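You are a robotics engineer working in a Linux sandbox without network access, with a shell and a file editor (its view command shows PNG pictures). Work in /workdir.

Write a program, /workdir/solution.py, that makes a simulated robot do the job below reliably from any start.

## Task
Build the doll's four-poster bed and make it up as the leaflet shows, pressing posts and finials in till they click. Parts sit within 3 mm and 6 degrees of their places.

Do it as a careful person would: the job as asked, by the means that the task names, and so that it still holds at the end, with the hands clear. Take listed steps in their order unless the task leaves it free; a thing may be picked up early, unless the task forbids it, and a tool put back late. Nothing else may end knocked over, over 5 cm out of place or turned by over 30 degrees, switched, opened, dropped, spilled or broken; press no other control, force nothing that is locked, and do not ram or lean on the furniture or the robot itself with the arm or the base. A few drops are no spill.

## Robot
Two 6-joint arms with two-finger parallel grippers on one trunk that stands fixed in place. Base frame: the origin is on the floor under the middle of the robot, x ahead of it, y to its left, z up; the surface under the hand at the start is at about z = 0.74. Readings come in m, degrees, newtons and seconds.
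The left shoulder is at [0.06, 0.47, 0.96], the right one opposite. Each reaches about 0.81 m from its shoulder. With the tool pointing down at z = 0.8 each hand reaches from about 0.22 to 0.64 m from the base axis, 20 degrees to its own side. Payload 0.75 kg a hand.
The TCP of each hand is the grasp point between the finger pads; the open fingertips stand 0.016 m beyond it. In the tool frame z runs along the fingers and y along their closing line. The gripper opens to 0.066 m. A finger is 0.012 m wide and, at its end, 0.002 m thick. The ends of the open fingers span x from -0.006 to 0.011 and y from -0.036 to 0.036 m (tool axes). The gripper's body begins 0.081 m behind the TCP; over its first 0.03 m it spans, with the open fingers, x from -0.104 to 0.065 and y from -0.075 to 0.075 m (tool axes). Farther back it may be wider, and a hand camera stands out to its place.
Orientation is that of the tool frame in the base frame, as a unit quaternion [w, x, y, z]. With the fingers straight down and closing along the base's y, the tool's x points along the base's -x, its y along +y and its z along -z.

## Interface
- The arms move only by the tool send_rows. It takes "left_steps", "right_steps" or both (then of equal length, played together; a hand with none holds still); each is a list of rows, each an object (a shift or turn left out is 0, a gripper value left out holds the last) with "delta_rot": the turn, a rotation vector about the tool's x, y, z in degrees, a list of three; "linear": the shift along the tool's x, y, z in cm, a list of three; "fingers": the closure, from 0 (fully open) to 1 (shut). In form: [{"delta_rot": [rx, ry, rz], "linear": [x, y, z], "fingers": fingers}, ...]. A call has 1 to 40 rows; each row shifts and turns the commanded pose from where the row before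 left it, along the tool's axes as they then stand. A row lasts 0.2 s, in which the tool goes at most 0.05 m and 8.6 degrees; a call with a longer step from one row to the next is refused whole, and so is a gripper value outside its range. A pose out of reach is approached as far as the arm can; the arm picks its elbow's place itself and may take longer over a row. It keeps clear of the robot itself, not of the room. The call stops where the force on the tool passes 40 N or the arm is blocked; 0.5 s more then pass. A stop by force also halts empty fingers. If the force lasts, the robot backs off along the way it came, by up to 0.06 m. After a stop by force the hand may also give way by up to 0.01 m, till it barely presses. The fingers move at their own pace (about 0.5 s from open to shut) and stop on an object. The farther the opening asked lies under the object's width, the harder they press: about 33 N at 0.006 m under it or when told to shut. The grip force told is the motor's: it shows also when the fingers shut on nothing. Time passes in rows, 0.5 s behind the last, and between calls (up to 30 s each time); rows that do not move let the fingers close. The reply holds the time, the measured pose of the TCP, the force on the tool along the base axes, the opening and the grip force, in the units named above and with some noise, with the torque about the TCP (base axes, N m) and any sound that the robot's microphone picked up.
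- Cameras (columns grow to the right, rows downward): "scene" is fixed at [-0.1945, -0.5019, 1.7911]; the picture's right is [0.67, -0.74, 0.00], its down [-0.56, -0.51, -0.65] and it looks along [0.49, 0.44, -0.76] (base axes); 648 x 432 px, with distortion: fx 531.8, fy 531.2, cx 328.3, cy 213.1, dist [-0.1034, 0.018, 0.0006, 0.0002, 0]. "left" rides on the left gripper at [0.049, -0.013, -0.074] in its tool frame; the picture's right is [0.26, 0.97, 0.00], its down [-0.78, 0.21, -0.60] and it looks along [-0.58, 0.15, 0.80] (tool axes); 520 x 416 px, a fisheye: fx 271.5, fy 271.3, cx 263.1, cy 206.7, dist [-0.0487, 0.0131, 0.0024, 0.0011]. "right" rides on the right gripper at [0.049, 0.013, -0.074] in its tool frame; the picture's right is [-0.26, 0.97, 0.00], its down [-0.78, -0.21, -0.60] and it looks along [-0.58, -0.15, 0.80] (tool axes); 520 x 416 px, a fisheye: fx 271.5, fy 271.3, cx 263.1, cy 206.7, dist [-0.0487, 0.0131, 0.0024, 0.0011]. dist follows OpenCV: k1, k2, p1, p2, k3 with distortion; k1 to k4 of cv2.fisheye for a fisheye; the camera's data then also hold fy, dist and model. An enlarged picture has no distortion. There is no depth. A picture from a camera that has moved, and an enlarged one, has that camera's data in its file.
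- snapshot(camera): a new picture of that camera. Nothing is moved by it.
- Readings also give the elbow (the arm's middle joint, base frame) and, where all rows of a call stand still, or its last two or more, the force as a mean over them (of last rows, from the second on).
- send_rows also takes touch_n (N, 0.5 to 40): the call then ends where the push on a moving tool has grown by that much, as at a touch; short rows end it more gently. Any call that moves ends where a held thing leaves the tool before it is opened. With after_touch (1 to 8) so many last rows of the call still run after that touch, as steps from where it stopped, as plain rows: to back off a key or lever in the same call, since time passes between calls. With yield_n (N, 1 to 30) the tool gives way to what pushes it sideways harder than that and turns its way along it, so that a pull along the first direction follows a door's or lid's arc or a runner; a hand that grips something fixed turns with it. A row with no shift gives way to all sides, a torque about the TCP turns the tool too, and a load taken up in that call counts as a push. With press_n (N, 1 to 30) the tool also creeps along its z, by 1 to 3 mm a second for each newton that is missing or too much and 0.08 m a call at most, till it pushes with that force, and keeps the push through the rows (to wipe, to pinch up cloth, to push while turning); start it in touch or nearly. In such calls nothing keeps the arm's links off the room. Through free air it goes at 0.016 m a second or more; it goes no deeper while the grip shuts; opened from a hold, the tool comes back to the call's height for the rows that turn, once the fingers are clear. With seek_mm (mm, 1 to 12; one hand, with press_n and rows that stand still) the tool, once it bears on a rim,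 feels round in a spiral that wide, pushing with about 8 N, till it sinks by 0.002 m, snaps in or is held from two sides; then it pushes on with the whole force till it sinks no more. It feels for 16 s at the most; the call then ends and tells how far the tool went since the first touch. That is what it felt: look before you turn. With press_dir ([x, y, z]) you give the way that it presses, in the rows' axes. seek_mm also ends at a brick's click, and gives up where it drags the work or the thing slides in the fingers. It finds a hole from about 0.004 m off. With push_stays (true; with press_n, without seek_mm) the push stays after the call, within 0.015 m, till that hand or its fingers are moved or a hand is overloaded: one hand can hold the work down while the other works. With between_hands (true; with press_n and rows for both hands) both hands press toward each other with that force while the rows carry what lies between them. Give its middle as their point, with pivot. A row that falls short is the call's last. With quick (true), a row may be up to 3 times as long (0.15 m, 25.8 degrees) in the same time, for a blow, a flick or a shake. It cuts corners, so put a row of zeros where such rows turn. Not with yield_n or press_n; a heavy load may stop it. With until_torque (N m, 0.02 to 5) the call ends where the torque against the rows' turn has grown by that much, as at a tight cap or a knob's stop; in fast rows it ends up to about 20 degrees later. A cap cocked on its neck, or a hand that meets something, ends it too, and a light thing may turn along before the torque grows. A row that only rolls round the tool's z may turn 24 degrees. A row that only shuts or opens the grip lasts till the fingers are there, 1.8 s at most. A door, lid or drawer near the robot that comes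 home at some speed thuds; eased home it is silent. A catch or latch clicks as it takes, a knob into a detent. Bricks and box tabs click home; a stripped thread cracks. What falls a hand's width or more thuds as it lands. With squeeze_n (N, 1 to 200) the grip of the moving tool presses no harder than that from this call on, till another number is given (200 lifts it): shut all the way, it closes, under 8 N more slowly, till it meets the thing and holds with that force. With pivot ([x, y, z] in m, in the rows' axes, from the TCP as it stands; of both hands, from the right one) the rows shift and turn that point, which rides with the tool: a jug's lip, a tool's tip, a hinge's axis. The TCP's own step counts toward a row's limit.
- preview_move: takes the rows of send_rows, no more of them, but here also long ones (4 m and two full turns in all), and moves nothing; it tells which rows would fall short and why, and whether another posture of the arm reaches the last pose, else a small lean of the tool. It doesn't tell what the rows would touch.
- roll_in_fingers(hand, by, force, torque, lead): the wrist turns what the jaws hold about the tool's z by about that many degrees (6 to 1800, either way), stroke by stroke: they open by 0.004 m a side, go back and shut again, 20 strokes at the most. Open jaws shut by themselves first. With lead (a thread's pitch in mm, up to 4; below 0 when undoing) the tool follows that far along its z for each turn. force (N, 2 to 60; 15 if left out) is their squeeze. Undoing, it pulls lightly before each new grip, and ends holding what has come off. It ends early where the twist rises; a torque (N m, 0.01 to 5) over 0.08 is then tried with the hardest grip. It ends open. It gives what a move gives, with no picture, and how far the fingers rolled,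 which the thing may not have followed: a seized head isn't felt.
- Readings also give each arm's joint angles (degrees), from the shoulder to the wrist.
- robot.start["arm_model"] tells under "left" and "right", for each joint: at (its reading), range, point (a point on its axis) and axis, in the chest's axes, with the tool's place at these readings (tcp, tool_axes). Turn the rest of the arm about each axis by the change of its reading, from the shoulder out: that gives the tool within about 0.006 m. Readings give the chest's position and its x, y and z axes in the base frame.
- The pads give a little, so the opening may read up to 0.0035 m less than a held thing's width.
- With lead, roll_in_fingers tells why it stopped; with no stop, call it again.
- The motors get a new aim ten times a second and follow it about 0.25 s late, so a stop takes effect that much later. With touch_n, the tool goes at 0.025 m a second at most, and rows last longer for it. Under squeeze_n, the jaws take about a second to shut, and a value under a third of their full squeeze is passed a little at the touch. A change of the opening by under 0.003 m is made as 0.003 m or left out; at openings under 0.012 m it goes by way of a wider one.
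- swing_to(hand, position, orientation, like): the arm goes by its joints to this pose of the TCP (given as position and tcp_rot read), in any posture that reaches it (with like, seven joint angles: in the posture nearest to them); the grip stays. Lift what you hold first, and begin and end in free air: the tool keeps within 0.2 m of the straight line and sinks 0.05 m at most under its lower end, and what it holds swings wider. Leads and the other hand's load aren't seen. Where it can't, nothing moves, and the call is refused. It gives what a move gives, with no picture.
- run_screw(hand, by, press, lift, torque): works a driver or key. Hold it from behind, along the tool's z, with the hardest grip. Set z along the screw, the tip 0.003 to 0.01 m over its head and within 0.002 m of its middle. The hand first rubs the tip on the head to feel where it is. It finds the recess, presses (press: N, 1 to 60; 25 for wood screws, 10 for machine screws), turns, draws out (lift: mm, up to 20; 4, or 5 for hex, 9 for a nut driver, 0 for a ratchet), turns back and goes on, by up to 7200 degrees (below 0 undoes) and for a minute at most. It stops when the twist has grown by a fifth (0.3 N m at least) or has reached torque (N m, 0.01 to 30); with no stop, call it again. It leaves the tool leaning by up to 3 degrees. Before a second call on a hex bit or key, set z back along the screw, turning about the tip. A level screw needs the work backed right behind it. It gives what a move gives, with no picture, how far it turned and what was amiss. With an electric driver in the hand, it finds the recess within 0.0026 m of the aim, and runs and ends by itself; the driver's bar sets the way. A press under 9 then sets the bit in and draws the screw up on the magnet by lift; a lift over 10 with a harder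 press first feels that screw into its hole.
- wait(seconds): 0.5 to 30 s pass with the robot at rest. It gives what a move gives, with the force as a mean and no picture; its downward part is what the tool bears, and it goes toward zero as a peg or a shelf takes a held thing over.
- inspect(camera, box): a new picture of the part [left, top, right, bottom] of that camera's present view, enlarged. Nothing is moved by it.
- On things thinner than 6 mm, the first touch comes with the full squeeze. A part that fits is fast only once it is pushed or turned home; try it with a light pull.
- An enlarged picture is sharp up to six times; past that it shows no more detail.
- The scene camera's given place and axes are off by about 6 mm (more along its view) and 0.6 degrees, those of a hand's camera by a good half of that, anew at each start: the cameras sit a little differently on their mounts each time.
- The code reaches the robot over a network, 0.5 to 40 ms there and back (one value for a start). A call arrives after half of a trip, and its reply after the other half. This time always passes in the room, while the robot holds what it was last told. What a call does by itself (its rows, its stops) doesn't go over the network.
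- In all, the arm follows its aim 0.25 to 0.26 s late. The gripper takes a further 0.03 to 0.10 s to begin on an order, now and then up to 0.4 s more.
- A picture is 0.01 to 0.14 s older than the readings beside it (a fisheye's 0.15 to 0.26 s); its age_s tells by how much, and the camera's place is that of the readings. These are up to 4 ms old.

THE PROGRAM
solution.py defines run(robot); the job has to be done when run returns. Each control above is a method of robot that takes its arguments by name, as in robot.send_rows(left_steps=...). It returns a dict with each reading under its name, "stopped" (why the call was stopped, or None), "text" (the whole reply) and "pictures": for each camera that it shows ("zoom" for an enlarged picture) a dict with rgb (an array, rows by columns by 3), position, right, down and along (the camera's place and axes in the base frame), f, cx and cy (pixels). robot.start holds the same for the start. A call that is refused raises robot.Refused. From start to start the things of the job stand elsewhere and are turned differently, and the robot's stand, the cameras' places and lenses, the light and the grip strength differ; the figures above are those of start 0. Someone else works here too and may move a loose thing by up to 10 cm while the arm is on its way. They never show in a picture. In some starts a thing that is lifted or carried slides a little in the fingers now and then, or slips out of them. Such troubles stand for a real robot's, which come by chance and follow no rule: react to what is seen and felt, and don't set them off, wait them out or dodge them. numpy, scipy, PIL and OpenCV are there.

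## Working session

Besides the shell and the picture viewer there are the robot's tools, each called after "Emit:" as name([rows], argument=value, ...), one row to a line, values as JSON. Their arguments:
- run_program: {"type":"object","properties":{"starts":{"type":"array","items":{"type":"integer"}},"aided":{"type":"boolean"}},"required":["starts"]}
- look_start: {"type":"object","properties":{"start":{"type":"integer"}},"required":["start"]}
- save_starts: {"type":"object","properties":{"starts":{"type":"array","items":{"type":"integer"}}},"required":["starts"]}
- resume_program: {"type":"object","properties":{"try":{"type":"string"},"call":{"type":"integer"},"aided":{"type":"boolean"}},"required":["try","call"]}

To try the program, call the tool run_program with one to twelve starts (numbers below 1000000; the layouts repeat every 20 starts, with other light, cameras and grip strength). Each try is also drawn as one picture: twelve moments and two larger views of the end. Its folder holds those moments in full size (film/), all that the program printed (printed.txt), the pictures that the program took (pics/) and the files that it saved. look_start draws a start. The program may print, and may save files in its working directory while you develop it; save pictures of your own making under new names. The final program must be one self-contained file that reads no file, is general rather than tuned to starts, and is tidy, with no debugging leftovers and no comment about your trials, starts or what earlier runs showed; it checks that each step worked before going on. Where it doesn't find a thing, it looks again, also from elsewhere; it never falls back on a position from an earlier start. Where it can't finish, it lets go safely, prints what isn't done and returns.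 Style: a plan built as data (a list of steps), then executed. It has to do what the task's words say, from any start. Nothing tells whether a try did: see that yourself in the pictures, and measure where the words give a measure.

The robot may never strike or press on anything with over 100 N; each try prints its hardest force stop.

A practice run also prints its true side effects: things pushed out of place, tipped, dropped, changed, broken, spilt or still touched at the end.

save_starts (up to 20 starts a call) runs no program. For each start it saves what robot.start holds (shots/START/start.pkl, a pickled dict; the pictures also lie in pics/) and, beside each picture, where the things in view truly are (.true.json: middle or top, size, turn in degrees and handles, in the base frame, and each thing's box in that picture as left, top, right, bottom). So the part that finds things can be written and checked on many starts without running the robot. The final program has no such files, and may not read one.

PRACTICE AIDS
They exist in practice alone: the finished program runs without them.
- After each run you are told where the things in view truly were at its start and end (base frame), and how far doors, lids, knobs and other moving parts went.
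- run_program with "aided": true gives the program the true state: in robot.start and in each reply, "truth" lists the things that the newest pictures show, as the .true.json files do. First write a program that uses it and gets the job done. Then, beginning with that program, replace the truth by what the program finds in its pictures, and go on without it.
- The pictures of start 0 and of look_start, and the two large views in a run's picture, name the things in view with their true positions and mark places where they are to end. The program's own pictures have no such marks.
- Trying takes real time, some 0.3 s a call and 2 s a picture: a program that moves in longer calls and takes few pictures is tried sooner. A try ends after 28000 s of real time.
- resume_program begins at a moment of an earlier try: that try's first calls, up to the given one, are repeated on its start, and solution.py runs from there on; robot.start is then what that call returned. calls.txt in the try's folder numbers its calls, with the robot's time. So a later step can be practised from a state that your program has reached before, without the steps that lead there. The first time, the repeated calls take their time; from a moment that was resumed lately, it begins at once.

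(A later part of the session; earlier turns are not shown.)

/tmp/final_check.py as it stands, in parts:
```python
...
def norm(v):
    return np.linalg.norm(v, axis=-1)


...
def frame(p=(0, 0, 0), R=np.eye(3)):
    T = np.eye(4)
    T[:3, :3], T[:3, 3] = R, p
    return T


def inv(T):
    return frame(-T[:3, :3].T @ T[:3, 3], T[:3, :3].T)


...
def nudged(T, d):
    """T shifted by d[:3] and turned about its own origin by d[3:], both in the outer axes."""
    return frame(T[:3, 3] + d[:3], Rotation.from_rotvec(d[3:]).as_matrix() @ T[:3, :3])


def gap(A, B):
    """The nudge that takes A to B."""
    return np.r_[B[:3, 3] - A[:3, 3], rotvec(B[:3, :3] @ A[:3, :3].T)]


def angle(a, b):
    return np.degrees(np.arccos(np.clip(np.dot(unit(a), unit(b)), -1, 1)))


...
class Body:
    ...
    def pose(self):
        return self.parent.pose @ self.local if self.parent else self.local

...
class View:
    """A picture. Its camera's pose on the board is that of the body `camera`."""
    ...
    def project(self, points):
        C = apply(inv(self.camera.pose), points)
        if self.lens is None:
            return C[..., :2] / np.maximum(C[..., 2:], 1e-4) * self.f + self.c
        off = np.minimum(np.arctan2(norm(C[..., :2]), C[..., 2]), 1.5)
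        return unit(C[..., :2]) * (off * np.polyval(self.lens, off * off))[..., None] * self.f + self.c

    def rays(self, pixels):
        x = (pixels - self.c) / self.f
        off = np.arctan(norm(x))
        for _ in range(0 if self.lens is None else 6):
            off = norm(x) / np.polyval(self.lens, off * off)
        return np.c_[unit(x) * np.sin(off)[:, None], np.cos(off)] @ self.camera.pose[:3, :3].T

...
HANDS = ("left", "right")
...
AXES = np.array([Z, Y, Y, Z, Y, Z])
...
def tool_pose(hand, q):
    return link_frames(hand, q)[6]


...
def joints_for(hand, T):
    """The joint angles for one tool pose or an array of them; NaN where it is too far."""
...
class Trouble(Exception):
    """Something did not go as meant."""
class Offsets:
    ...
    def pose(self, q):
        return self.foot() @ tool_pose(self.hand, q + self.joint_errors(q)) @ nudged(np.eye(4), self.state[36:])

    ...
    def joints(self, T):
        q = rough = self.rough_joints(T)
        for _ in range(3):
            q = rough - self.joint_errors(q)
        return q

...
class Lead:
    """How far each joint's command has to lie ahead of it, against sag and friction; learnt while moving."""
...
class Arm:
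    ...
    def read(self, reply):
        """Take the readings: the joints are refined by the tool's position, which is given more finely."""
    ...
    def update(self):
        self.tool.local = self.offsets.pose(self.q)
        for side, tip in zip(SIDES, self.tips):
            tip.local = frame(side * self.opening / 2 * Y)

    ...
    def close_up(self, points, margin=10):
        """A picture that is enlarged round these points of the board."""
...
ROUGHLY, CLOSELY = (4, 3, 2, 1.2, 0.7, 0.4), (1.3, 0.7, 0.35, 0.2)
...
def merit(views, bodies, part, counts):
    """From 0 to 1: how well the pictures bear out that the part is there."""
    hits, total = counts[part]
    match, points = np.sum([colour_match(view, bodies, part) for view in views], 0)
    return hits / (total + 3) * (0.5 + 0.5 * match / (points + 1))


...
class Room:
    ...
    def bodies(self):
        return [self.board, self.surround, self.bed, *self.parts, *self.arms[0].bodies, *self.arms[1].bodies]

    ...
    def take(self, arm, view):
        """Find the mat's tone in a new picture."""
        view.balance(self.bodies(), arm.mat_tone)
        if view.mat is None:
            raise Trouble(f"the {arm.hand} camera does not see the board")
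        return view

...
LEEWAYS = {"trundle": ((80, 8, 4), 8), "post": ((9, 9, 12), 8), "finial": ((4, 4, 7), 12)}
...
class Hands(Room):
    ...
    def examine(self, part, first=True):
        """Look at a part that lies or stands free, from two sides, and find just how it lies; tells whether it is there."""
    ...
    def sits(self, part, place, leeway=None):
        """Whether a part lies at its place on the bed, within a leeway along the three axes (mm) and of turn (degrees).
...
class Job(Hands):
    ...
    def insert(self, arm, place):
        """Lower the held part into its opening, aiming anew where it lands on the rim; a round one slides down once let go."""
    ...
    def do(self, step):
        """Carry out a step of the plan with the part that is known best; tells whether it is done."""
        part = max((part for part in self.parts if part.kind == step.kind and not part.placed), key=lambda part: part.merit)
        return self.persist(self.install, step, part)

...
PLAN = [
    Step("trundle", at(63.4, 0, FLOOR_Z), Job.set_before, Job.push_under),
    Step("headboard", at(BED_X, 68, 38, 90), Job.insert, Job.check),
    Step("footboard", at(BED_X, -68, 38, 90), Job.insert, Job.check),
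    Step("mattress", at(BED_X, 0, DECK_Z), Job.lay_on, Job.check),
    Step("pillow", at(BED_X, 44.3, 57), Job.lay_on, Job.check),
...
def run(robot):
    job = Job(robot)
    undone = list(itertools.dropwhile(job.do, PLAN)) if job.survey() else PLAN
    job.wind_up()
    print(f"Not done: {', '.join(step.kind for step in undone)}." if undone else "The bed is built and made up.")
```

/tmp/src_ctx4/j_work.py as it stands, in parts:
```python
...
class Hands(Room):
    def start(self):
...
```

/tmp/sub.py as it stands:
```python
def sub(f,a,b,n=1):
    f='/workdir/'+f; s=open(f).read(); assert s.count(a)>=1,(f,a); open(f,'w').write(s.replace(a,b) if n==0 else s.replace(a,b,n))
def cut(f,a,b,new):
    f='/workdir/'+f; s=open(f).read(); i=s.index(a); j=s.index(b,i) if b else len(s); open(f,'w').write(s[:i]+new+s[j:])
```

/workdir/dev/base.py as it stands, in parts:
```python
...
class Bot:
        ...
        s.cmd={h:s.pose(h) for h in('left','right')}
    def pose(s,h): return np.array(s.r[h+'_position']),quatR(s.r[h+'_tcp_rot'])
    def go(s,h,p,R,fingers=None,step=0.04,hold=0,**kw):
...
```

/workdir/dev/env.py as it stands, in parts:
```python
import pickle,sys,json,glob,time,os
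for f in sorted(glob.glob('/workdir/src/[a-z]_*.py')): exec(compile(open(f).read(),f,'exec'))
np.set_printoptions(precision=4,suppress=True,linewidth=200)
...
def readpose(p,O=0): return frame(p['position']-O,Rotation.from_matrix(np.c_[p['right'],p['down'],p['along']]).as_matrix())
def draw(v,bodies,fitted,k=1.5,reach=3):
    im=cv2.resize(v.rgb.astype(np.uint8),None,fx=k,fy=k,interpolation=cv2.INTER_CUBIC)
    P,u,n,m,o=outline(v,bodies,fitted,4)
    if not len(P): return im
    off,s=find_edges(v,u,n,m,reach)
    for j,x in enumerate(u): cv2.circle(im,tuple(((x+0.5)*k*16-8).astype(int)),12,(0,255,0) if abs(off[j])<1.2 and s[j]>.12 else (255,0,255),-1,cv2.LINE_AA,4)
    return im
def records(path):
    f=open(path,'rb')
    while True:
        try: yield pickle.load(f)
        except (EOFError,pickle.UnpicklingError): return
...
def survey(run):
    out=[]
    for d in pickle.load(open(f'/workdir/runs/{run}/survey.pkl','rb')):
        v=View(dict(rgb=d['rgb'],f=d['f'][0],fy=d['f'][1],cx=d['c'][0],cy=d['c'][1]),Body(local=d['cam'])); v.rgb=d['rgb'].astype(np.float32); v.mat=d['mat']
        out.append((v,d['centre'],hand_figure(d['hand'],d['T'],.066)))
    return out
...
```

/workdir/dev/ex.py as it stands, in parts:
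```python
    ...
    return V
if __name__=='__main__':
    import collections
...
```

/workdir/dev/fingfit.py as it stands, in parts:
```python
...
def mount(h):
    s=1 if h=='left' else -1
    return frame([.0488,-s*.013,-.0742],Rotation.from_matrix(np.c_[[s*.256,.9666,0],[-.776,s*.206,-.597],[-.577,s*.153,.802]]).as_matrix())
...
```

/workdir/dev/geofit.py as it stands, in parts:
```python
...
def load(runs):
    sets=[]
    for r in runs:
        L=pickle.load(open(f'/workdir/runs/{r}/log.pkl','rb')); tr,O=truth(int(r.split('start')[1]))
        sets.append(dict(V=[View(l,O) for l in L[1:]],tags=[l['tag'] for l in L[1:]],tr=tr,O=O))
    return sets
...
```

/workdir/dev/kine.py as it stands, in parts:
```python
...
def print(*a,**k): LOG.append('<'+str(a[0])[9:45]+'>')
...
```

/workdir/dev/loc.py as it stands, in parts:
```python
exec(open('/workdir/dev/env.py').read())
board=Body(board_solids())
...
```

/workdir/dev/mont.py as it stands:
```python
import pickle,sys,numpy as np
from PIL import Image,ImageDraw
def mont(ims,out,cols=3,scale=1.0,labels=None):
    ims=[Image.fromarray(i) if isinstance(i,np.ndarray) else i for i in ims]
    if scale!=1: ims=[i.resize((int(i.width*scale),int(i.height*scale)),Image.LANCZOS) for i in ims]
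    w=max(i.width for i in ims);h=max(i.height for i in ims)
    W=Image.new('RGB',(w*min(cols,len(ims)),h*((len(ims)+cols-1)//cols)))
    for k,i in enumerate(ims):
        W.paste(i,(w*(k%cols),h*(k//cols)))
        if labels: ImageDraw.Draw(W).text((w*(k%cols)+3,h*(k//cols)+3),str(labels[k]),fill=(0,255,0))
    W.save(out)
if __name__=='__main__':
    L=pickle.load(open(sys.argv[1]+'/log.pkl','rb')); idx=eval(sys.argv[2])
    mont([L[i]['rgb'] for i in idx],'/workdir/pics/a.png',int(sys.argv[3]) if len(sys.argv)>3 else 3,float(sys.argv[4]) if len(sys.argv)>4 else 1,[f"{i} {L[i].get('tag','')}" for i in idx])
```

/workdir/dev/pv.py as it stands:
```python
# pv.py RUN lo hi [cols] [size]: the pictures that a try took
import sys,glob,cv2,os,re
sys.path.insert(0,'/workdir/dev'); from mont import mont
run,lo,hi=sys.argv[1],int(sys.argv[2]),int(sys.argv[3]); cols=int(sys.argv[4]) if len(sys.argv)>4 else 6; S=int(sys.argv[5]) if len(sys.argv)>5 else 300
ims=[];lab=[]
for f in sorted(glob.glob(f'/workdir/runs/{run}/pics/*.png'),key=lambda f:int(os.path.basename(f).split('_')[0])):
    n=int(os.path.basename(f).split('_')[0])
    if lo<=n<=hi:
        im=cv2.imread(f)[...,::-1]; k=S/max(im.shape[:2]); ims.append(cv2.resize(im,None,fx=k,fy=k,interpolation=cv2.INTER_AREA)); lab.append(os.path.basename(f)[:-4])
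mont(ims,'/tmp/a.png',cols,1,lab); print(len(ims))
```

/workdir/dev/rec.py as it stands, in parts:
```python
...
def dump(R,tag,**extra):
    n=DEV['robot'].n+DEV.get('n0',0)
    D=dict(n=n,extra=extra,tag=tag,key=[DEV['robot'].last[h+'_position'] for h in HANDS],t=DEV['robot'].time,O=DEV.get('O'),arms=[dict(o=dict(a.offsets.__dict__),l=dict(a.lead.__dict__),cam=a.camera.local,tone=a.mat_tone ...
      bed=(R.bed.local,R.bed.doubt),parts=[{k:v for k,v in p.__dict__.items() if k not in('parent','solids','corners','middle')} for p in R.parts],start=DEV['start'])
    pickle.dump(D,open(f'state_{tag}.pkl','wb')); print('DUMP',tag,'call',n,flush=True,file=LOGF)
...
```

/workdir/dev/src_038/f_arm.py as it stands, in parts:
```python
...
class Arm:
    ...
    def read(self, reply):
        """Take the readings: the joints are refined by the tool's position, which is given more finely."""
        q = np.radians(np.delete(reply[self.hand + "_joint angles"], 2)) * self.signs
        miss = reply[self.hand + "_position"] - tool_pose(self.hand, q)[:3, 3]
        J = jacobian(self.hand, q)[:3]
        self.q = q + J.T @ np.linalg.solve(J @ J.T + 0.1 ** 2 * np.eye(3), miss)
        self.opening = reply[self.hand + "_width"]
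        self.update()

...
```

View /tmp/a.png

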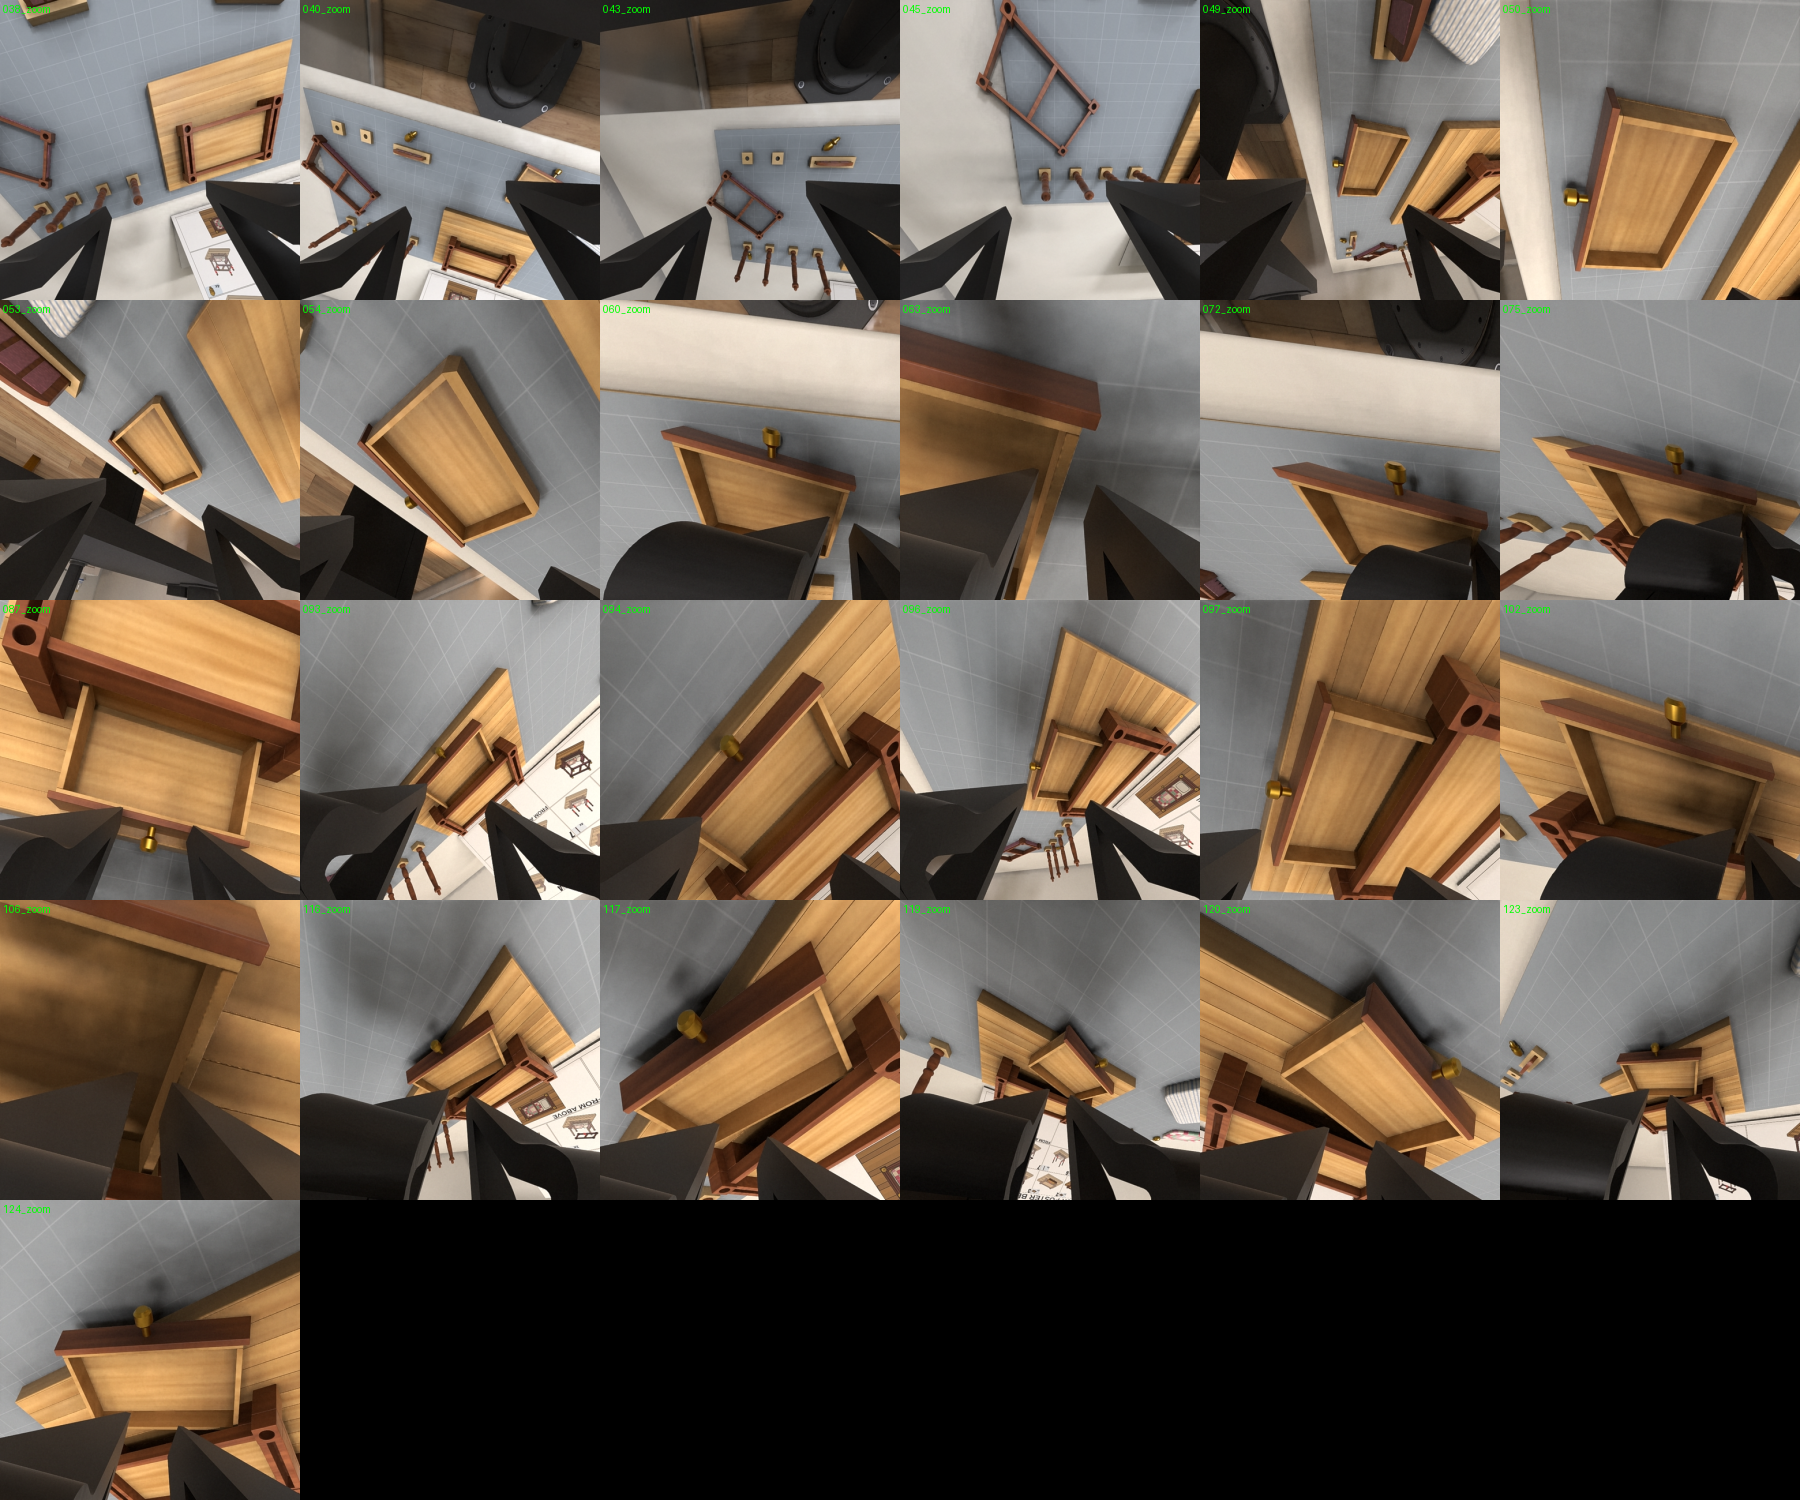

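```bash
cd /workdir && cat runs/038_start149/pics/087_zoom.json; echo; cat runs/038_start149/pics/000_left.json; echo; ls runs/038_start149/pics | grep png | head -24 | paste -sd' '; cat dev/rebuild.py | head -30; sed -n 1,200p dev/rec.py | grep -n "def note" -A22; grep -n "def fmt" -A3 dev/rec.py
```

```text
{"position": [0.3991, 0.0232, 0.8837], "right": [0.2252, -0.9535, 0.2007], "down": [-0.9678, -0.2427, -0.0671], "along": [0.1126, -0.1791, -0.9774], "f": 329.2, "cx": 262.6, "cy": 456.9, "age_s": 0.194}
{"position": [0.2172, 0.1042, 1.1562], "right": [-0.2518, 0.9675, 0.0218], "down": [0.7828, 0.1904, 0.5925], "along": [0.5691, 0.1663, -0.8053], "f": 271.5, "cx": 263.1, "cy": 206.7, "fy": 271.3, "dist": [-0.0487, 0.0131, 0.0024, 0.0011], "model": "fisheye", "age_s": 0.175}
000_left.png 000_right.png 000_scene.png 007_left.png 010_zoom.png 012_zoom.png 016_zoom.png 019_zoom.png 022_zoom.png 025_zoom.png 029_right.png 032_zoom.png 034_zoom.png 038_zoom.png 040_zoom.png 043_zoom.png 045_zoom.png 049_zoom.png 050_zoom.png 053_zoom.png 054_zoom.png 060_zoom.png 063_zoom.png 072_zoom.png
# offline: rebuilds examine close-ups from the overlay pictures (dots give the intrinsics) -> dev/ex/RUN.pkl
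exec(open('/workdir/dev/hv.py').read())
from scipy.spatial import cKDTree
def one(im,cam,B,part):
    x=im.astype(int); m=((x[...,1]-np.maximum(x[...,0],x[...,2])>70)|(np.minimum(x[...,0],x[...,2])-x[...,1]>70))
    n,lab,st,c=cv2.connectedComponentsWithStats(m.astype(np.uint8)); c=c[1:][st[1:,4]<40]
    if len(c)<12: return None
    v=View(dict(rgb=np.zeros((8,8,3)),f=1500,cx=4000,cy=4000),Body(local=cam)); v.size=np.array([8000,8000])
    u=(outline(v,B,[part],1.5)[1]-4000)/1500
    if len(u)<10: return None
    T=cKDTree(u); best=None; rng=np.random.default_rng(0)
    for k in range(60):
        f=np.ptp(c,axis=0)/np.ptp(u,axis=0)*(1+.12*abs(rng.normal(size=2))*(k>0)); a=rng.integers(0,2,2)
        o=np.where(a,c.max(0)-f*u.max(0),c.min(0)-f*u.min(0))
        for it in range(25):
            d,i=T.query((c-o)/f); w=1/(1+(d*f.mean()/(8 if it<12 else 2))**2)
            for j in (0,1): f[j],o[j]=np.polyfit(u[i,j],c[:,j],1,w=w)
        e=np.median(d)*f.mean()+.3*np.mean(np.minimum(d*f.mean(),5))
        if .6<f[0]/f[1]<1.6 and (best is None or e<best[0]): best=(e,f.copy(),o.copy())
        if best and best[0]<.9 and k>4: break
    if best is None: return None
    clean=cv2.inpaint(im,cv2.dilate(m.astype(np.uint8),np.ones((5,5),np.uint8)),2,cv2.INPAINT_TELEA)
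    e,f,o=best; s=np.array([1,f[0]/f[1]]); size=np.round(520*s).astype(int); s=size/520
    return dict(jpg=cv2.imencode('.jpg',cv2.resize(clean,size.tolist())[...,::-1],[1,97])[1],f=f[0]*s[0],fy=f[1]*s[1],cx=(o[0]+.5)*s[0]-.5,cy=(o[1]+.5)*s[1]-.5,err=e)
def work(run):
    out=[]; H=load_harvest(run); O=truth(int(run.split('start')[1]))[1]
    merits={int(l[1:].split()[0]):l.split()[3] for l in open(f'/workdir/runs/{run}/log.txt') if ' examined ' in l}
    for k,h in enumerate(H):
        if h['tag']!='examine' or h['part'] is None: continue
        B,p=scene(h)
34:def note(*a):
35-    print(f"[{DEV['robot'].n+DEV.get('n0',0)} {DEV['robot'].time:.0f}]",*(vs_truth(x) if isinstance(x,Part) else (f'{x*1e3:.1f}mm' if abs(x)<.07 else f'{x:.2f}') if isinstance(x,float) else x for x in a),flush=True,file=LOGF)
36-def dump(R,tag,**extra):
37-    n=DEV['robot'].n+DEV.get('n0',0)
38-    D=dict(n=n,extra=extra,tag=tag,key=[DEV['robot'].last[h+'_position'] for h in HANDS],t=DEV['robot'].time,O=DEV.get('O'),arms=[dict(o=dict(a.offsets.__dict__),l=dict(a.lead.__dict__),cam=a.camera.local,tone=a.mat_tone,aim=a.aim,held=R.parts.index(a.held) if a.held else None,hold=(a.hold,a.hold_opening,a.clicked)) for a in R.arms],
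39-      bed=(R.bed.local,R.bed.doubt),parts=[{k:v for k,v in p.__dict__.items() if k not in('parent','solids','corners','middle')} for p in R.parts],start=DEV['start'])
40-    pickle.dump(D,open(f'state_{tag}.pkl','wb')); print('DUMP',tag,'call',n,flush=True,file=LOGF)
41-def begin(robot,cls,state=None):
42-    robot=DEV['robot']=Recorder(robot); DEV['start']=robot.start
43-    import glob
44-    if robot.start['time']==0: DEV['R']=cls(robot); return DEV['R']
45-    key=[robot.start[h+'_position'] for h in HANDS]
46-    if not state:
47-        L=[(norm(np.ravel(pickle.load(open(f,'rb')).get('key',9))-np.ravel(key))+abs(pickle.load(open(f,'rb')).get('t',-9)-robot.start['time']),f) for f in sorted(glob.glob('/workdir/runs/*/state_*.pkl'))[-200:]]
48-        state=min(L)[1]; print('resuming',state,round(min(L)[0],3))
49-    D=pickle.load(open(state,'rb')); now=robot.start; DEV['start']=robot.start=D['start']; DEV['n0']=D['n']; DEV['tag']=D.get('tag'); DEV['extra']=D.get('extra')
50-    if D['O'] is not None: DEV['O']=D['O']
51-    R=cls(robot); R.parts=[Part(d['kind']) for d in D['parts']]
52-    for p,d in zip(R.parts,D['parts']): p.__dict__.update(d); p.parent=R.bed if p.placed else None
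53-    if 'bed' in D: R.bed.local,R.bed.doubt=D['bed']
54-    DEV['R']=R
55-    for a,d in zip(R.arms,D['arms']):
56-        a.offsets.__dict__.update(d['o']); a.lead.__dict__.update(d['l']); a.camera.local=d['cam']; a.mat_tone=d['tone']; a.aim=d['aim']; a.hold,a.hold_opening,a.clicked=d.get('hold',(None,0,False))
21:def fmt(g): return f'{(g[:3]*1e3).round(1)} {np.degrees(g[3:]).round(2)}'
22-KINDNAME={'bed frame':'bed','linen trundle':'trundle','striped mattress':'mattress','patchwork quilt':'quilt','bed pillow':'pillow','canopy frame':'canopy','brass finial':'finial','bed post':'post','headboard':'headboard','footboard':'footboard'}
23-DEV={}
24-def vs_truth(part):
```

Emit:
save_starts(starts=[148,149,151,153,157])

```text
shots/148: start.pkl, pics/000_scene.true.json, pics/000_right.true.json, pics/000_left.true.json
shots/149: start.pkl, pics/000_scene.true.json, pics/000_right.true.json, pics/000_left.true.json
shots/151: start.pkl, pics/000_scene.true.json, pics/000_right.true.json, pics/000_left.true.json
shots/153: start.pkl, pics/000_scene.true.json, pics/000_right.true.json, pics/000_left.true.json
shots/157: start.pkl, pics/000_scene.true.json, pics/000_right.true.json, pics/000_left.true.json
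```

```bash
cd /workdir && export OMP_NUM_THREADS=1 OPENBLAS_NUM_THREADS=1 && cat > dev/rp.py <<'E'
# rp.py RUN [last picture]: replays a tidy try's pictures through src (or $SRC), with the notes on; moves are taken as exact
import pickle,sys,json,glob,time,os
for f in sorted(glob.glob(os.environ.get('SRC','/workdir/src')+'/[a-z]_*.py')): exec(compile(open(f).read(),f,'exec'))
np.set_printoptions(precision=2,suppress=True,linewidth=200)
sys.path.insert(0,'/workdir/dev'); from mont import mont
exec(open('/workdir/dev/env.py').read().split("def draw")[1].split("def records")[0].join(['def draw','']))
class End(BaseException): pass
G={'n':0}
def campose(p): return frame(p['position'],Rotation.from_matrix(np.c_[p['right'],p['down'],p['along']]).as_matrix())
class Fake:
    class Refused(Exception): pass
    def __init__(s,run):
        s.start=pickle.load(open(f'/workdir/shots/{run.split("start")[1]}/start.pkl','rb'))
        s.files=[f for f in sorted(glob.glob(f'/workdir/runs/{run}/pics/*.png'),key=lambda f:int(os.path.basename(f).split('_')[0]))][3:]
        s.mount={}
        for h in HANDS:
            w,x,y,z=s.start[h+'_tcp_rot']; q=np.radians(np.delete(s.start[h+'_joint angles'],2))*np.where(AXES[:,2]==1,-1 if h=='left' else 1,1)
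            s.mount[h]=inv(frame(s.start[h+'_position'],tool_pose(h,q)[:3,:3]))@campose(s.start['pictures'][h])
    def wait(s,**k): pass
def fmt(g): return f'{(g[:3]*1e3).round(1)} {np.degrees(g[3:]).round(1)}'
def force(a): return ''
def show(p): return f"{p.kind}@{(p.centre*1e3).round(1)} yaw{np.degrees(np.arctan2(p.pose[1,0],p.pose[0,0])):.1f} tilt{angle(p.pose[:3,2],Z):.1f}"
def note(*a): print(f"[{G['n']}]",*(show(x) if isinstance(x,Part) else f'{x:.4f}' if isinstance(x,float) else x for x in a),flush=True)
def send(s,aims,rest=1): s.q=s.aim=np.array(aims[-1]); s.update()
Arm.send=send; Lead.at=lambda s,q,way: np.zeros(6); Lead.learn=lambda *a: None
def grip(s,opening,squeeze=200):
    s.opening=G.pop('w',.0015)-.0015 if opening==0 else opening; s.update()
Arm.grip=grip
def press(s,*a): s.clicked=True
Arm.press=press; Arm.call=lambda s,*a,**k: None
def settle(s,T,point,size,within,tries=6):
    note('settle',fmt(gap(s.pose,T))); s.q=s.offsets.joints(T); s.update()
    if G['n'] in G.get('fail',()): G['fail'].remove(G['n']); raise Trouble('(given) settle')
    return 0.
Arm.settle=settle
def picture(s,box=None):
    R=s.robot
    if not R.files: raise End
    f=R.files.pop(0); G['n']=int(os.path.basename(f).split('_')[0]); p=json.load(open(f[:-3]+'json')); p['rgb']=cv2.imread(f)[...,::-1].copy()
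    if G['n']>G['last']: raise End
    q=joints_for(s.hand,campose(p)@inv(R.mount[s.hand])); d=gap(s.pose,s.offsets.pose(q))
    if not norm(d[:3])<G.get('say',.008): note('   moved',s.hand,fmt(d))
    s.q=q; s.update(); v=View(p,s.camera); G['views']=G.get('views',[])[-2:]+[v]
    return v
Arm.picture=picture
_t=Hands.take_up
def take_up(s,part,way): G['w']=way.width; _t(s,part,way)
Hands.take_up=take_up
IMS=[];LAB=[]
_l=Room.locate
def locate(s,views,parts=(),reaches=CLOSELY):
    before=[a.pose for a in s.arms]; bed=s.bed.pose; c=_l(s,views,parts,reaches)
    if G['n']>=G.get('from',1e9):
        note('   locate',[fmt(gap(b,a.pose)) for b,a in zip(before,s.arms) if norm(gap(b,a.pose))>1e-6],'bed',fmt(gap(np.eye(4),s.bed.pose)),{getattr(k,'kind','board' if k is s.board else 'tip')[:4]:v for k,v in c.items()})
        for v in views: IMS.append(cv2.resize(draw(v,s.bodies(),list(c),1),(360,360))); LAB.append(G['n'])
    return c
Room.locate=locate
def replay(run,first,last,fail=(),survey=None):
    G.update(last=last,fail=list(fail)); G['from']=first; R=G['R']=Job(Fake(run))
    try:
        R.survey(); note('survey',*R.parts[6:])
        for step in PLAN: R.do(step)
    except End: pass
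    if IMS: mont(IMS[-30:],'/tmp/a.png',6,.85,LAB[-30:])
if __name__=='__main__': replay(sys.argv[1],*map(int,sys.argv[2:4]),map(int,sys.argv[4:]))
E
python3 dev/rp.py 038_start149 49 125 106 2>&1 | cut -c1-260
```

```text
[12] calibrated left 0.8465 [-6.4 -0.1  4.2] [-0.3 -0.1  0.1]
[16]    moved left [ 0.6 -0.3 -8. ] [0.2 0.5 0.2]
[22]    moved left [-10.8  -2.8  -0.2] [ 0.1  0.8 -0.2]
[25]    moved left [-14.5   0.2   0.2] [-0.4  1.1  0.2]
[34] calibrated right 0.8416 [-3.7 -2.4  2.7] [ 0.  -0.1 -0. ]
[45] survey trundle@[-113.1   56.     8.8] yaw-10.4 tilt0.1 canopy@[ -14.7 -340.1    8.5] yaw142.9 tilt0.0 quilt@[ 43.  374.1   4.5] yaw33.5 tilt0.0 mattress@[-47.  214.8   9.1] yaw161.2 tilt0.0 pillow@[-69.9 355.2   6. ] yaw165.0 tilt0.0 finial@[124.  277.7  
[49]    moved left [35.5 34.6  0.5] [  0.7   0.8 -44.4]
[49]    locate ['[ 1.  -2.1  1.6] [-0.4 -0.2  0.1]'] bed [ 0.1  0.2 -0. ] [ 0. -0.  0.] {'boar': (312, 330), 'bed': (220, 246)}
[53]    moved left [-10.6   5.3   9. ] [-18.1  -9.2 -22.6]
[53]    locate ['[ 1.  -1.4  0.9] [-0.4  0.   0.1]'] bed [0.1 0.2 0. ] [ 0. -0.  0.] {'boar': (140, 142), 'bed': (67, 68)}
[54] examined 0.5972 trundle@[-112.9   55.     8.8] yaw-10.1 tilt0.0
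[54] plan left 0.3311 True 10 10
[60]    locate ['[-0.7  0.5  0.2] [ 0.1  0.1 -0. ]'] bed [0.1 0.1 0. ] [ 0. -0.  0.] {'boar': (148, 224), 'bed': (23, 23), 'trun': (366, 398)}
[60] seen 0.8480 trundle@[-112.8   55.2    8.6] yaw-10.1 tilt0.1
[63]    locate ['[ 0.1 -0.1 -0.5] [ 0. -0. -0.]'] bed [0.1 0.1 0. ] [ 0. -0.  0.] {'boar': (0, 0), 'bed': (0, 0), 'trun': (382, 440)}
[63] seen 0.8207 trundle@[-112.9   55.3    8.9] yaw-10.0 tilt0.1
[63] settle [ 0. -0.  0.] [-0. -0. -0.]
[63] gripped 0.0000 0.0014 0.0029
[72]    locate ['[-0.1  0.  -0.1] [ 0.  0. -0.]'] bed [0.2 0.1 0. ] [ 0. -0.  0.] {'boar': (0, 0), 'bed': (23, 27), 'trun': (268, 298)}
[72] in hand 0.7864 trundle@[-113.5   55.4   29.9] yaw-8.9 tilt2.0 bed@[54.2  0.1 25. ] yaw0.0 tilt0.0
[75]    locate ['[0.4 0.2 0.2] [0.1 0.1 0. ]'] bed [ 0.   0.2 -0. ] [ 0. -0. -0.] {'boar': (44, 50), 'bed': (120, 125), 'trun': (212, 252)}
[75] in hand 0.7366 trundle@[-9.6  2.8 38. ] yaw0.3 tilt1.1 bed@[54.   0.2 25. ] yaw-0.0 tilt0.0
[75] brought [-0.  0. -0.] [ 0.  0. -0.] 
[75] settle [ 0.  -0.  -0.5] [-0. -0.  0.]
[75] brought [-0.  0. -0.] [0. 0. 0.] 
[87]    locate ['[-0.3 -1.2  0.1] [ 0.2  0.5 -0.3]'] bed [-0.1  0.4 -0. ] [ 0. -0. -0.] {'boar': (0, 0), 'bed': (375, 498), 'trun': (367, 423)}
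[87] there 0.7967 trundle@[ 8.2  0.1 27.4] yaw-0.3 tilt0.2 bed@[53.9  0.4 25. ] yaw-0.0 tilt0.0
[93]    moved left [-63.2 -21.1  97.2] [-54.7 -12.7 107.9]
[93]    locate ['[0.8 0.2 1.1] [-0.  -0.1  0.1]'] bed [ 0.1  0.5 -0. ] [-0.  -0.  -0.1] {'boar': (92, 97), 'bed': (478, 530), 'trun': (42, 131)}
[93] there 0.2578 trundle@[40.6  0.4 26.4] yaw-0.1 tilt0.0 bed@[54.1  0.5 25. ] yaw-0.1 tilt0.0
[93] pushed 0.0250 [-62.4 -20.9  98.4] [-54.8 -12.7 107.9] [2.3 0.1 0. ] [ 0.   0.  -0.1] trundle@[40.6  0.4 26.4] yaw-0.1 tilt0.0 bed@[54.1  0.5 25. ] yaw-0.1 tilt0.0
[94]    moved left [-80.5 -21.1  98.4] [-54.9 -12.7 108. ]
[94]    locate ['[0.4 0.  0.2] [ 0.   0.2 -0. ]'] bed [ 0.   0.8 -0. ] [-0.  -0.  -0.1] {'boar': (0, 0), 'bed': (585, 730), 'trun': (34, 236)}
[94] there 0.1159 trundle@[59.3  0.4 26.4] yaw-0.4 tilt0.0 bed@[54.   0.7 25. ] yaw-0.1 tilt0.0
Trouble: the trundle is not where it was left.
[94] TROUBLE the trundle is not where it was left
[96]    moved left [-42.1  51.4 -10.5] [ -5.6  -7.8 -44.9]
[96]    locate ['[0.7 0.4 0.5] [ 0.1 -0.   0. ]'] bed [ 0.1  0.9 -0. ] [-0. -0. -0.] {'boar': (145, 164), 'bed': (487, 540)}
[102]    moved left [ 33.5  68.3 -61.3] [ 17.2  21.4 -53. ]
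[102]    locate ['[ 0.1  0.3 -0.2] [0.  0.1 0. ]'] bed [ 0.1  0.9 -0. ] [-0. -0. -0.] {'boar': (2, 2), 'bed': (220, 418)}
[106]    moved left [  5.   -0.9 -18.7] [-0.4 -0.3  0. ]
[106] examined 0.0241 trundle@[56.3  3.4 27.9] yaw-0.8 tilt3.5
[116]    moved left [-42.2  80.7 -19.2] [  49.8  -15.4 -111. ]
[116]    locate ['[-0.  -0.2  0.6] [ 0.  -0.1 -0. ]'] bed [ 0.   0.9 -0. ] [-0. -0. -0.] {'boar': (20, 72), 'bed': (287, 439)}
[119]    moved left [-61.4   0.  -11.3] [ 25.5  -0.1 -35.1]
[119]    locate ['[-0.6 -0.2  0.2] [-0.1  0.   0.1]'] bed [ 0.1  1.  -0. ] [-0. -0. -0.] {'boar': (23, 27), 'bed': (225, 366)}
[120] examined 0.2550 trundle@[64.3  1.4 26. ] yaw1.7 tilt8.7
[123]    moved left [-77.2  46.6 -77. ] [  3.5 -31.8 -70.2]
[123]    locate ['[-0.  -0.1  0.3] [-0.   0.1  0.1]'] bed [ 0.1  1.  -0. ] [-0. -0. -0.] {'boar': (137, 214), 'bed': (225, 413)}
[124]    locate ['[ 0.1 -0.2 -0.1] [0.  0.1 0. ]'] bed [ 0.   1.2 -0. ] [-0. -0. -0.] {'boar': (0, 94), 'bed': (358, 701)}
```

```bash
cd /workdir && export OMP_NUM_THREADS=1 OPENBLAS_NUM_THREADS=1 && python3 - <<'E'
exec(open('/tmp/sub.py').read())
sub('dev/rp.py',"    return v\nArm.picture","""    if box is not None and G['n']>=G['from'] and os.environ.get('BOX'):
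        w,h=v.size; c=s.whole.project(v.origin+v.rays(np.array([[0,0],[w,h],[0,h],[w,0]],float))); note('   box asked',np.array(box,int),'got',c.round().astype(int).tolist())
    return v
Arm.picture""")
E
BOX=1 python3 dev/rp.py 038_start149 49 88 2>&1 | grep box| cut -c1-260; python3 dev/pv.py 038_start149 72 87 3 520
```

```text
[49]    box asked [ 90   0 430 250] got [[104, -29], [463, 305], [57, 303], [416, -32]]
[50]    box asked [199   3 369 174] got [[194, -3], [404, 177], [173, 174], [375, 4]]
[53]    box asked [ 90   0 430 250] got [[104, -29], [463, 305], [57, 303], [416, -32]]
[54]    box asked [162   0 368 184] got [[163, -5], [397, 196], [134, 196], [367, -4]]
[60]    box asked [ 54   5 342 207] got [[65, -13], [361, 265], [14, 247], [327, -52]]
[63]    box asked [181  59 353 208] got [[177, 51], [359, 222], [165, 222], [347, 51]]
[72]    box asked [  0  15 317 237] got [[29, -27], [329, 272], [-33, 242], [298, -90]]
[75]    box asked [  5  23 313 295] got [[30, -27], [386, 330], [-29, 280], [337, -85]]
[87]    box asked [121   0 411 203] got [[131, -24], [438, 250], [85, 249], [393, -24]]
3
```

View /tmp/a.png

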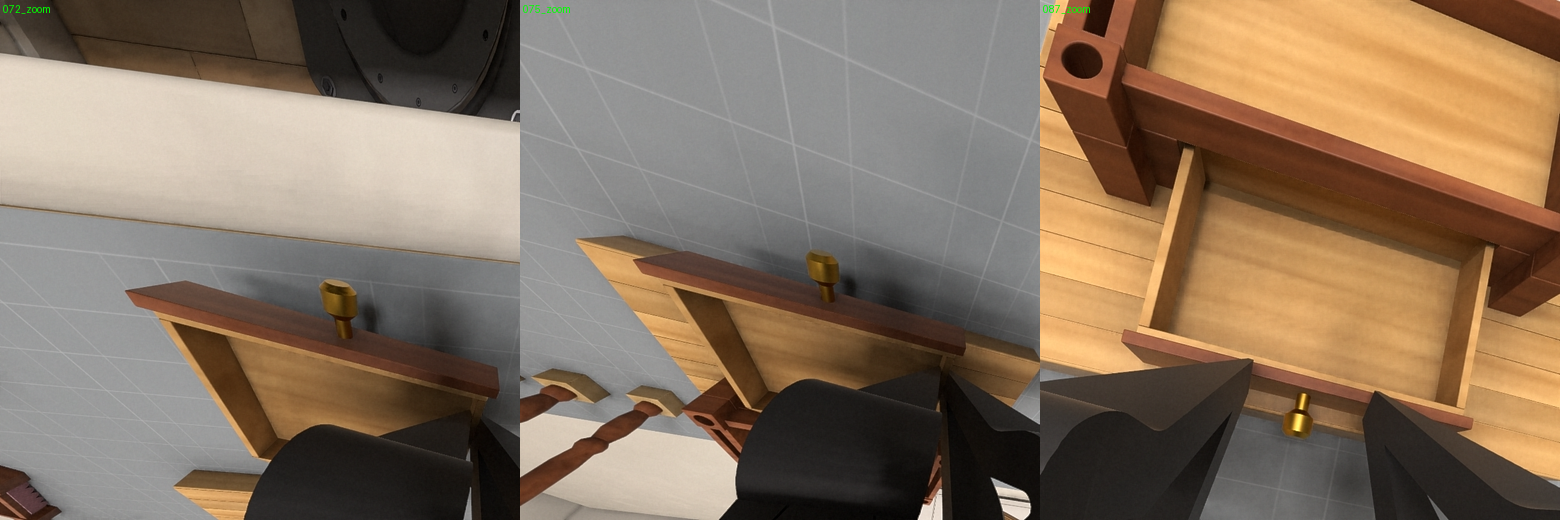

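```bash
cd /workdir && export OMP_NUM_THREADS=1 OPENBLAS_NUM_THREADS=1 && cat > /tmp/t11.py <<'E'
exec(open('/workdir/dev/rp.py').read().replace("__name__=='__main__'","0"))
def ms(s,arm,part):
    v=s.take(arm,arm.close_up(part.marks)); pickle.dump(dict(o=arm.offsets.__dict__),open('/tmp/x.pkl','wb'))
    st=copy.deepcopy((arm.offsets.__dict__,s.bed.local,s.bed.doubt,part.local,part.doubt)); rng=np.random.default_rng(0); G['from']=1e9
    for k in range(24):
        o,s.bed.local,s.bed.doubt,part.local,part.doubt=copy.deepcopy(st); arm.offsets.__dict__.update(o); arm.update()
        d=rng.normal(size=6)*np.repeat([2.5e-3,.035],3); part.local=nudged(part.local,d)
        c=s.locate([v],[part],ROUGHLY[2:]); note(fmt(d),merit([v],s.bodies(),part,c),part,s.bed)
    for k in range(2):
        G['n']=0
    o,s.bed.local,s.bed.doubt,part.local,part.doubt=copy.deepcopy(st); arm.offsets.__dict__.update(o); arm.update()
    print('examine',s.examine(part),s.sits(part,PLAN[0].place,LEEWAYS['trundle']))
    raise End
Job.make_sure=ms
replay('038_start149',1e9,200)
E
python3 /tmp/t11.py 2>&1 | tail -32 | cut -c1-200
```

```text
[72] in hand 0.7864 trundle@[-113.5   55.4   29.9] yaw-8.9 tilt2.0 bed@[54.2  0.1 25. ] yaw0.0 tilt0.0
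[75] in hand 0.7366 trundle@[-9.6  2.8 38. ] yaw0.3 tilt1.1 bed@[54.   0.2 25. ] yaw-0.0 tilt0.0
[75] brought [-0.  0. -0.] [ 0.  0. -0.] 
[75] settle [ 0.  -0.  -0.5] [-0. -0.  0.]
[75] brought [-0.  0. -0.] [0. 0. 0.] 
[87] [ 0.3 -0.3  1.6] [ 0.2 -1.1  0.7] 0.7900 trundle@[ 8.2  0.  27.4] yaw-0.2 tilt0.3 bed@[53.9  0.3 25. ] yaw-0.0 tilt0.0
[87] [ 3.3  2.4 -1.8] [-2.5 -1.2  0.1] 0.7977 trundle@[ 8.4  0.3 27.2] yaw-0.4 tilt0.3 bed@[54.   0.4 25. ] yaw-0.0 tilt0.0
[87] [-5.8 -0.5 -3.1] [-1.5 -1.1 -0.6] 0.2973 trundle@[ 1.5 -1.9 22.5] yaw-0.8 tilt2.2 bed@[54.   0.4 25. ] yaw-0.0 tilt0.0
[87] [ 1.   2.6 -0.3] [ 2.7 -1.3  0.7] 0.8010 trundle@[ 8.2  0.2 27.4] yaw-0.3 tilt0.2 bed@[54.   0.4 25. ] yaw-0.0 tilt0.0
[87] [ 2.3  0.2 -1.9] [-1.8 -0.9  0.4] 0.7977 trundle@[ 8.3  0.2 27.3] yaw-0.3 tilt0.2 bed@[54.   0.4 25. ] yaw-0.0 tilt0.0
[87] [-2.5 -0.5 -0.4] [1.1 0.4 0.7] 0.4850 trundle@[ 4.9  0.2 27.2] yaw-0.3 tilt0.3 bed@[54.   0.3 25. ] yaw-0.0 tilt0.0
[87] [-1.6 -0.3  2. ] [ 3.  -2.5  3. ] 0.5268 trundle@[ 4.9  0.1 27.3] yaw-0.3 tilt0.2 bed@[54.   0.3 25. ] yaw-0.0 tilt0.0
[87] [3.4 2.  0.7] [-0.6  2.9  3.9] 0.4047 trundle@[ 8.8  0.6 27. ] yaw0.7 tilt2.5 bed@[54.   0.4 25. ] yaw-0.0 tilt0.0
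[87] [4.5 3.3 0.9] [-2.4 -0.   1.3] 0.7964 trundle@[ 8.4  0.4 27.3] yaw-0.4 tilt0.3 bed@[54.1  0.5 25. ] yaw-0.0 tilt0.0
[87] [-3.2  1.   1.1] [ 1.4 -2.4 -1.3] 0.4821 trundle@[ 4.9  0.3 27.2] yaw-0.3 tilt0.3 bed@[53.9  0.4 25. ] yaw-0.0 tilt0.0
[87] [-1.1 -2.9  4.3] [-1.   0.7 -0.5] 0.5151 trundle@[ 7.1 -1.1 30.9] yaw-0.6 tilt1.1 bed@[53.9  0.3 25. ] yaw-0.0 tilt0.0
[87] [4.  3.3 1.6] [-4.4  0.1  1.4] 0.6377 trundle@[ 8.4  0.4 27.2] yaw-0.4 tilt0.4 bed@[54.1  0.5 25. ] yaw-0.0 tilt0.0
[87] [ 2.5 -1.5  4.6] [-2.6 -1.3  1.9] 0.5852 trundle@[ 7.4 -0.7 30. ] yaw-0.6 tilt1.1 bed@[54.   0.3 25. ] yaw-0.0 tilt0.0
[87] [0.1 5.  0.5] [-1.3 -0.8 -2.2] 0.5139 trundle@[ 7.8  3.1 28.2] yaw-0.7 tilt1.4 bed@[53.9  0.4 25. ] yaw-0.0 tilt0.0
[87] [-3.2  1.6  1.5] [ 2.6 -1.5  3.4] 0.4877 trundle@[ 4.8  0.2 27.3] yaw-0.3 tilt0.3 bed@[53.9  0.4 25. ] yaw-0.0 tilt0.0
[87] [-0.7  3.9 -1.1] [-1.5  0.5  2.1] 0.6036 trundle@[ 8.4  0.8 25.4] yaw0.2 tilt2.1 bed@[53.9  0.5 25. ] yaw0.0 tilt0.0
[87] [ 0.4 -1.5 -3.4] [-2.8  1.   2. ] 0.5735 trundle@[ 8.7 -0.6 24.7] yaw-1.0 tilt2.6 bed@[53.9  0.3 25. ] yaw-0.0 tilt0.0
[87] [-0.4 -2.7  2.2] [-2.6 -1.4  1.2] 0.5639 trundle@[ 7.4 -0.7 29.7] yaw-0.8 tilt1.8 bed@[53.9  0.3 25. ] yaw-0.0 tilt0.0
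[87] [-5.6  1.  -1.5] [ 0.2 -0.2  0.4] 0.3223 trundle@[ 0.7  0.3 27.2] yaw-0.3 tilt0.5 bed@[54.   0.4 25. ] yaw-0.0 tilt0.0
[87] [ 1.7 -1.9  3.6] [1.5 1.7 2.3] 0.7685 trundle@[ 8.2 -0.1 27.5] yaw-0.2 tilt0.6 bed@[54.   0.3 25. ] yaw-0.0 tilt0.0
[87] [2.  2.1 0.2] [-2.9 -0.3 -1.5] 0.7943 trundle@[ 8.3  0.3 27.3] yaw-0.4 tilt0.4 bed@[54.   0.4 25. ] yaw-0.0 tilt0.0
[87] [-3.6  0.6 -1.4] [-2.1 -2.1  0.5] 0.4667 trundle@[ 4.9  0.3 27.2] yaw-0.3 tilt0.5 bed@[53.9  0.4 25. ] yaw-0.0 tilt0.0
[87] [ 0.9  3.3 -0. ] [2.1 2.8 2.3] 0.6014 trundle@[ 8.4  0.6 25.5] yaw0.3 tilt2.4 bed@[54.   0.4 25. ] yaw-0.0 tilt0.0
[87] [-5.9  3.1  0.8] [0.8 0.7 0.8] 0.2580 trundle@[ 1.3  0.5 27.3] yaw0.8 tilt1.8 bed@[54.   0.4 25. ] yaw-0.0 tilt0.0
[93]    moved left [  7.  -18.3   0.7] [ 1.5  0.5 15.8]
[97] examined 0.5858 trundle@[ 9.1 -0.9 25. ] yaw-0.3 tilt1.2
examine True True
```

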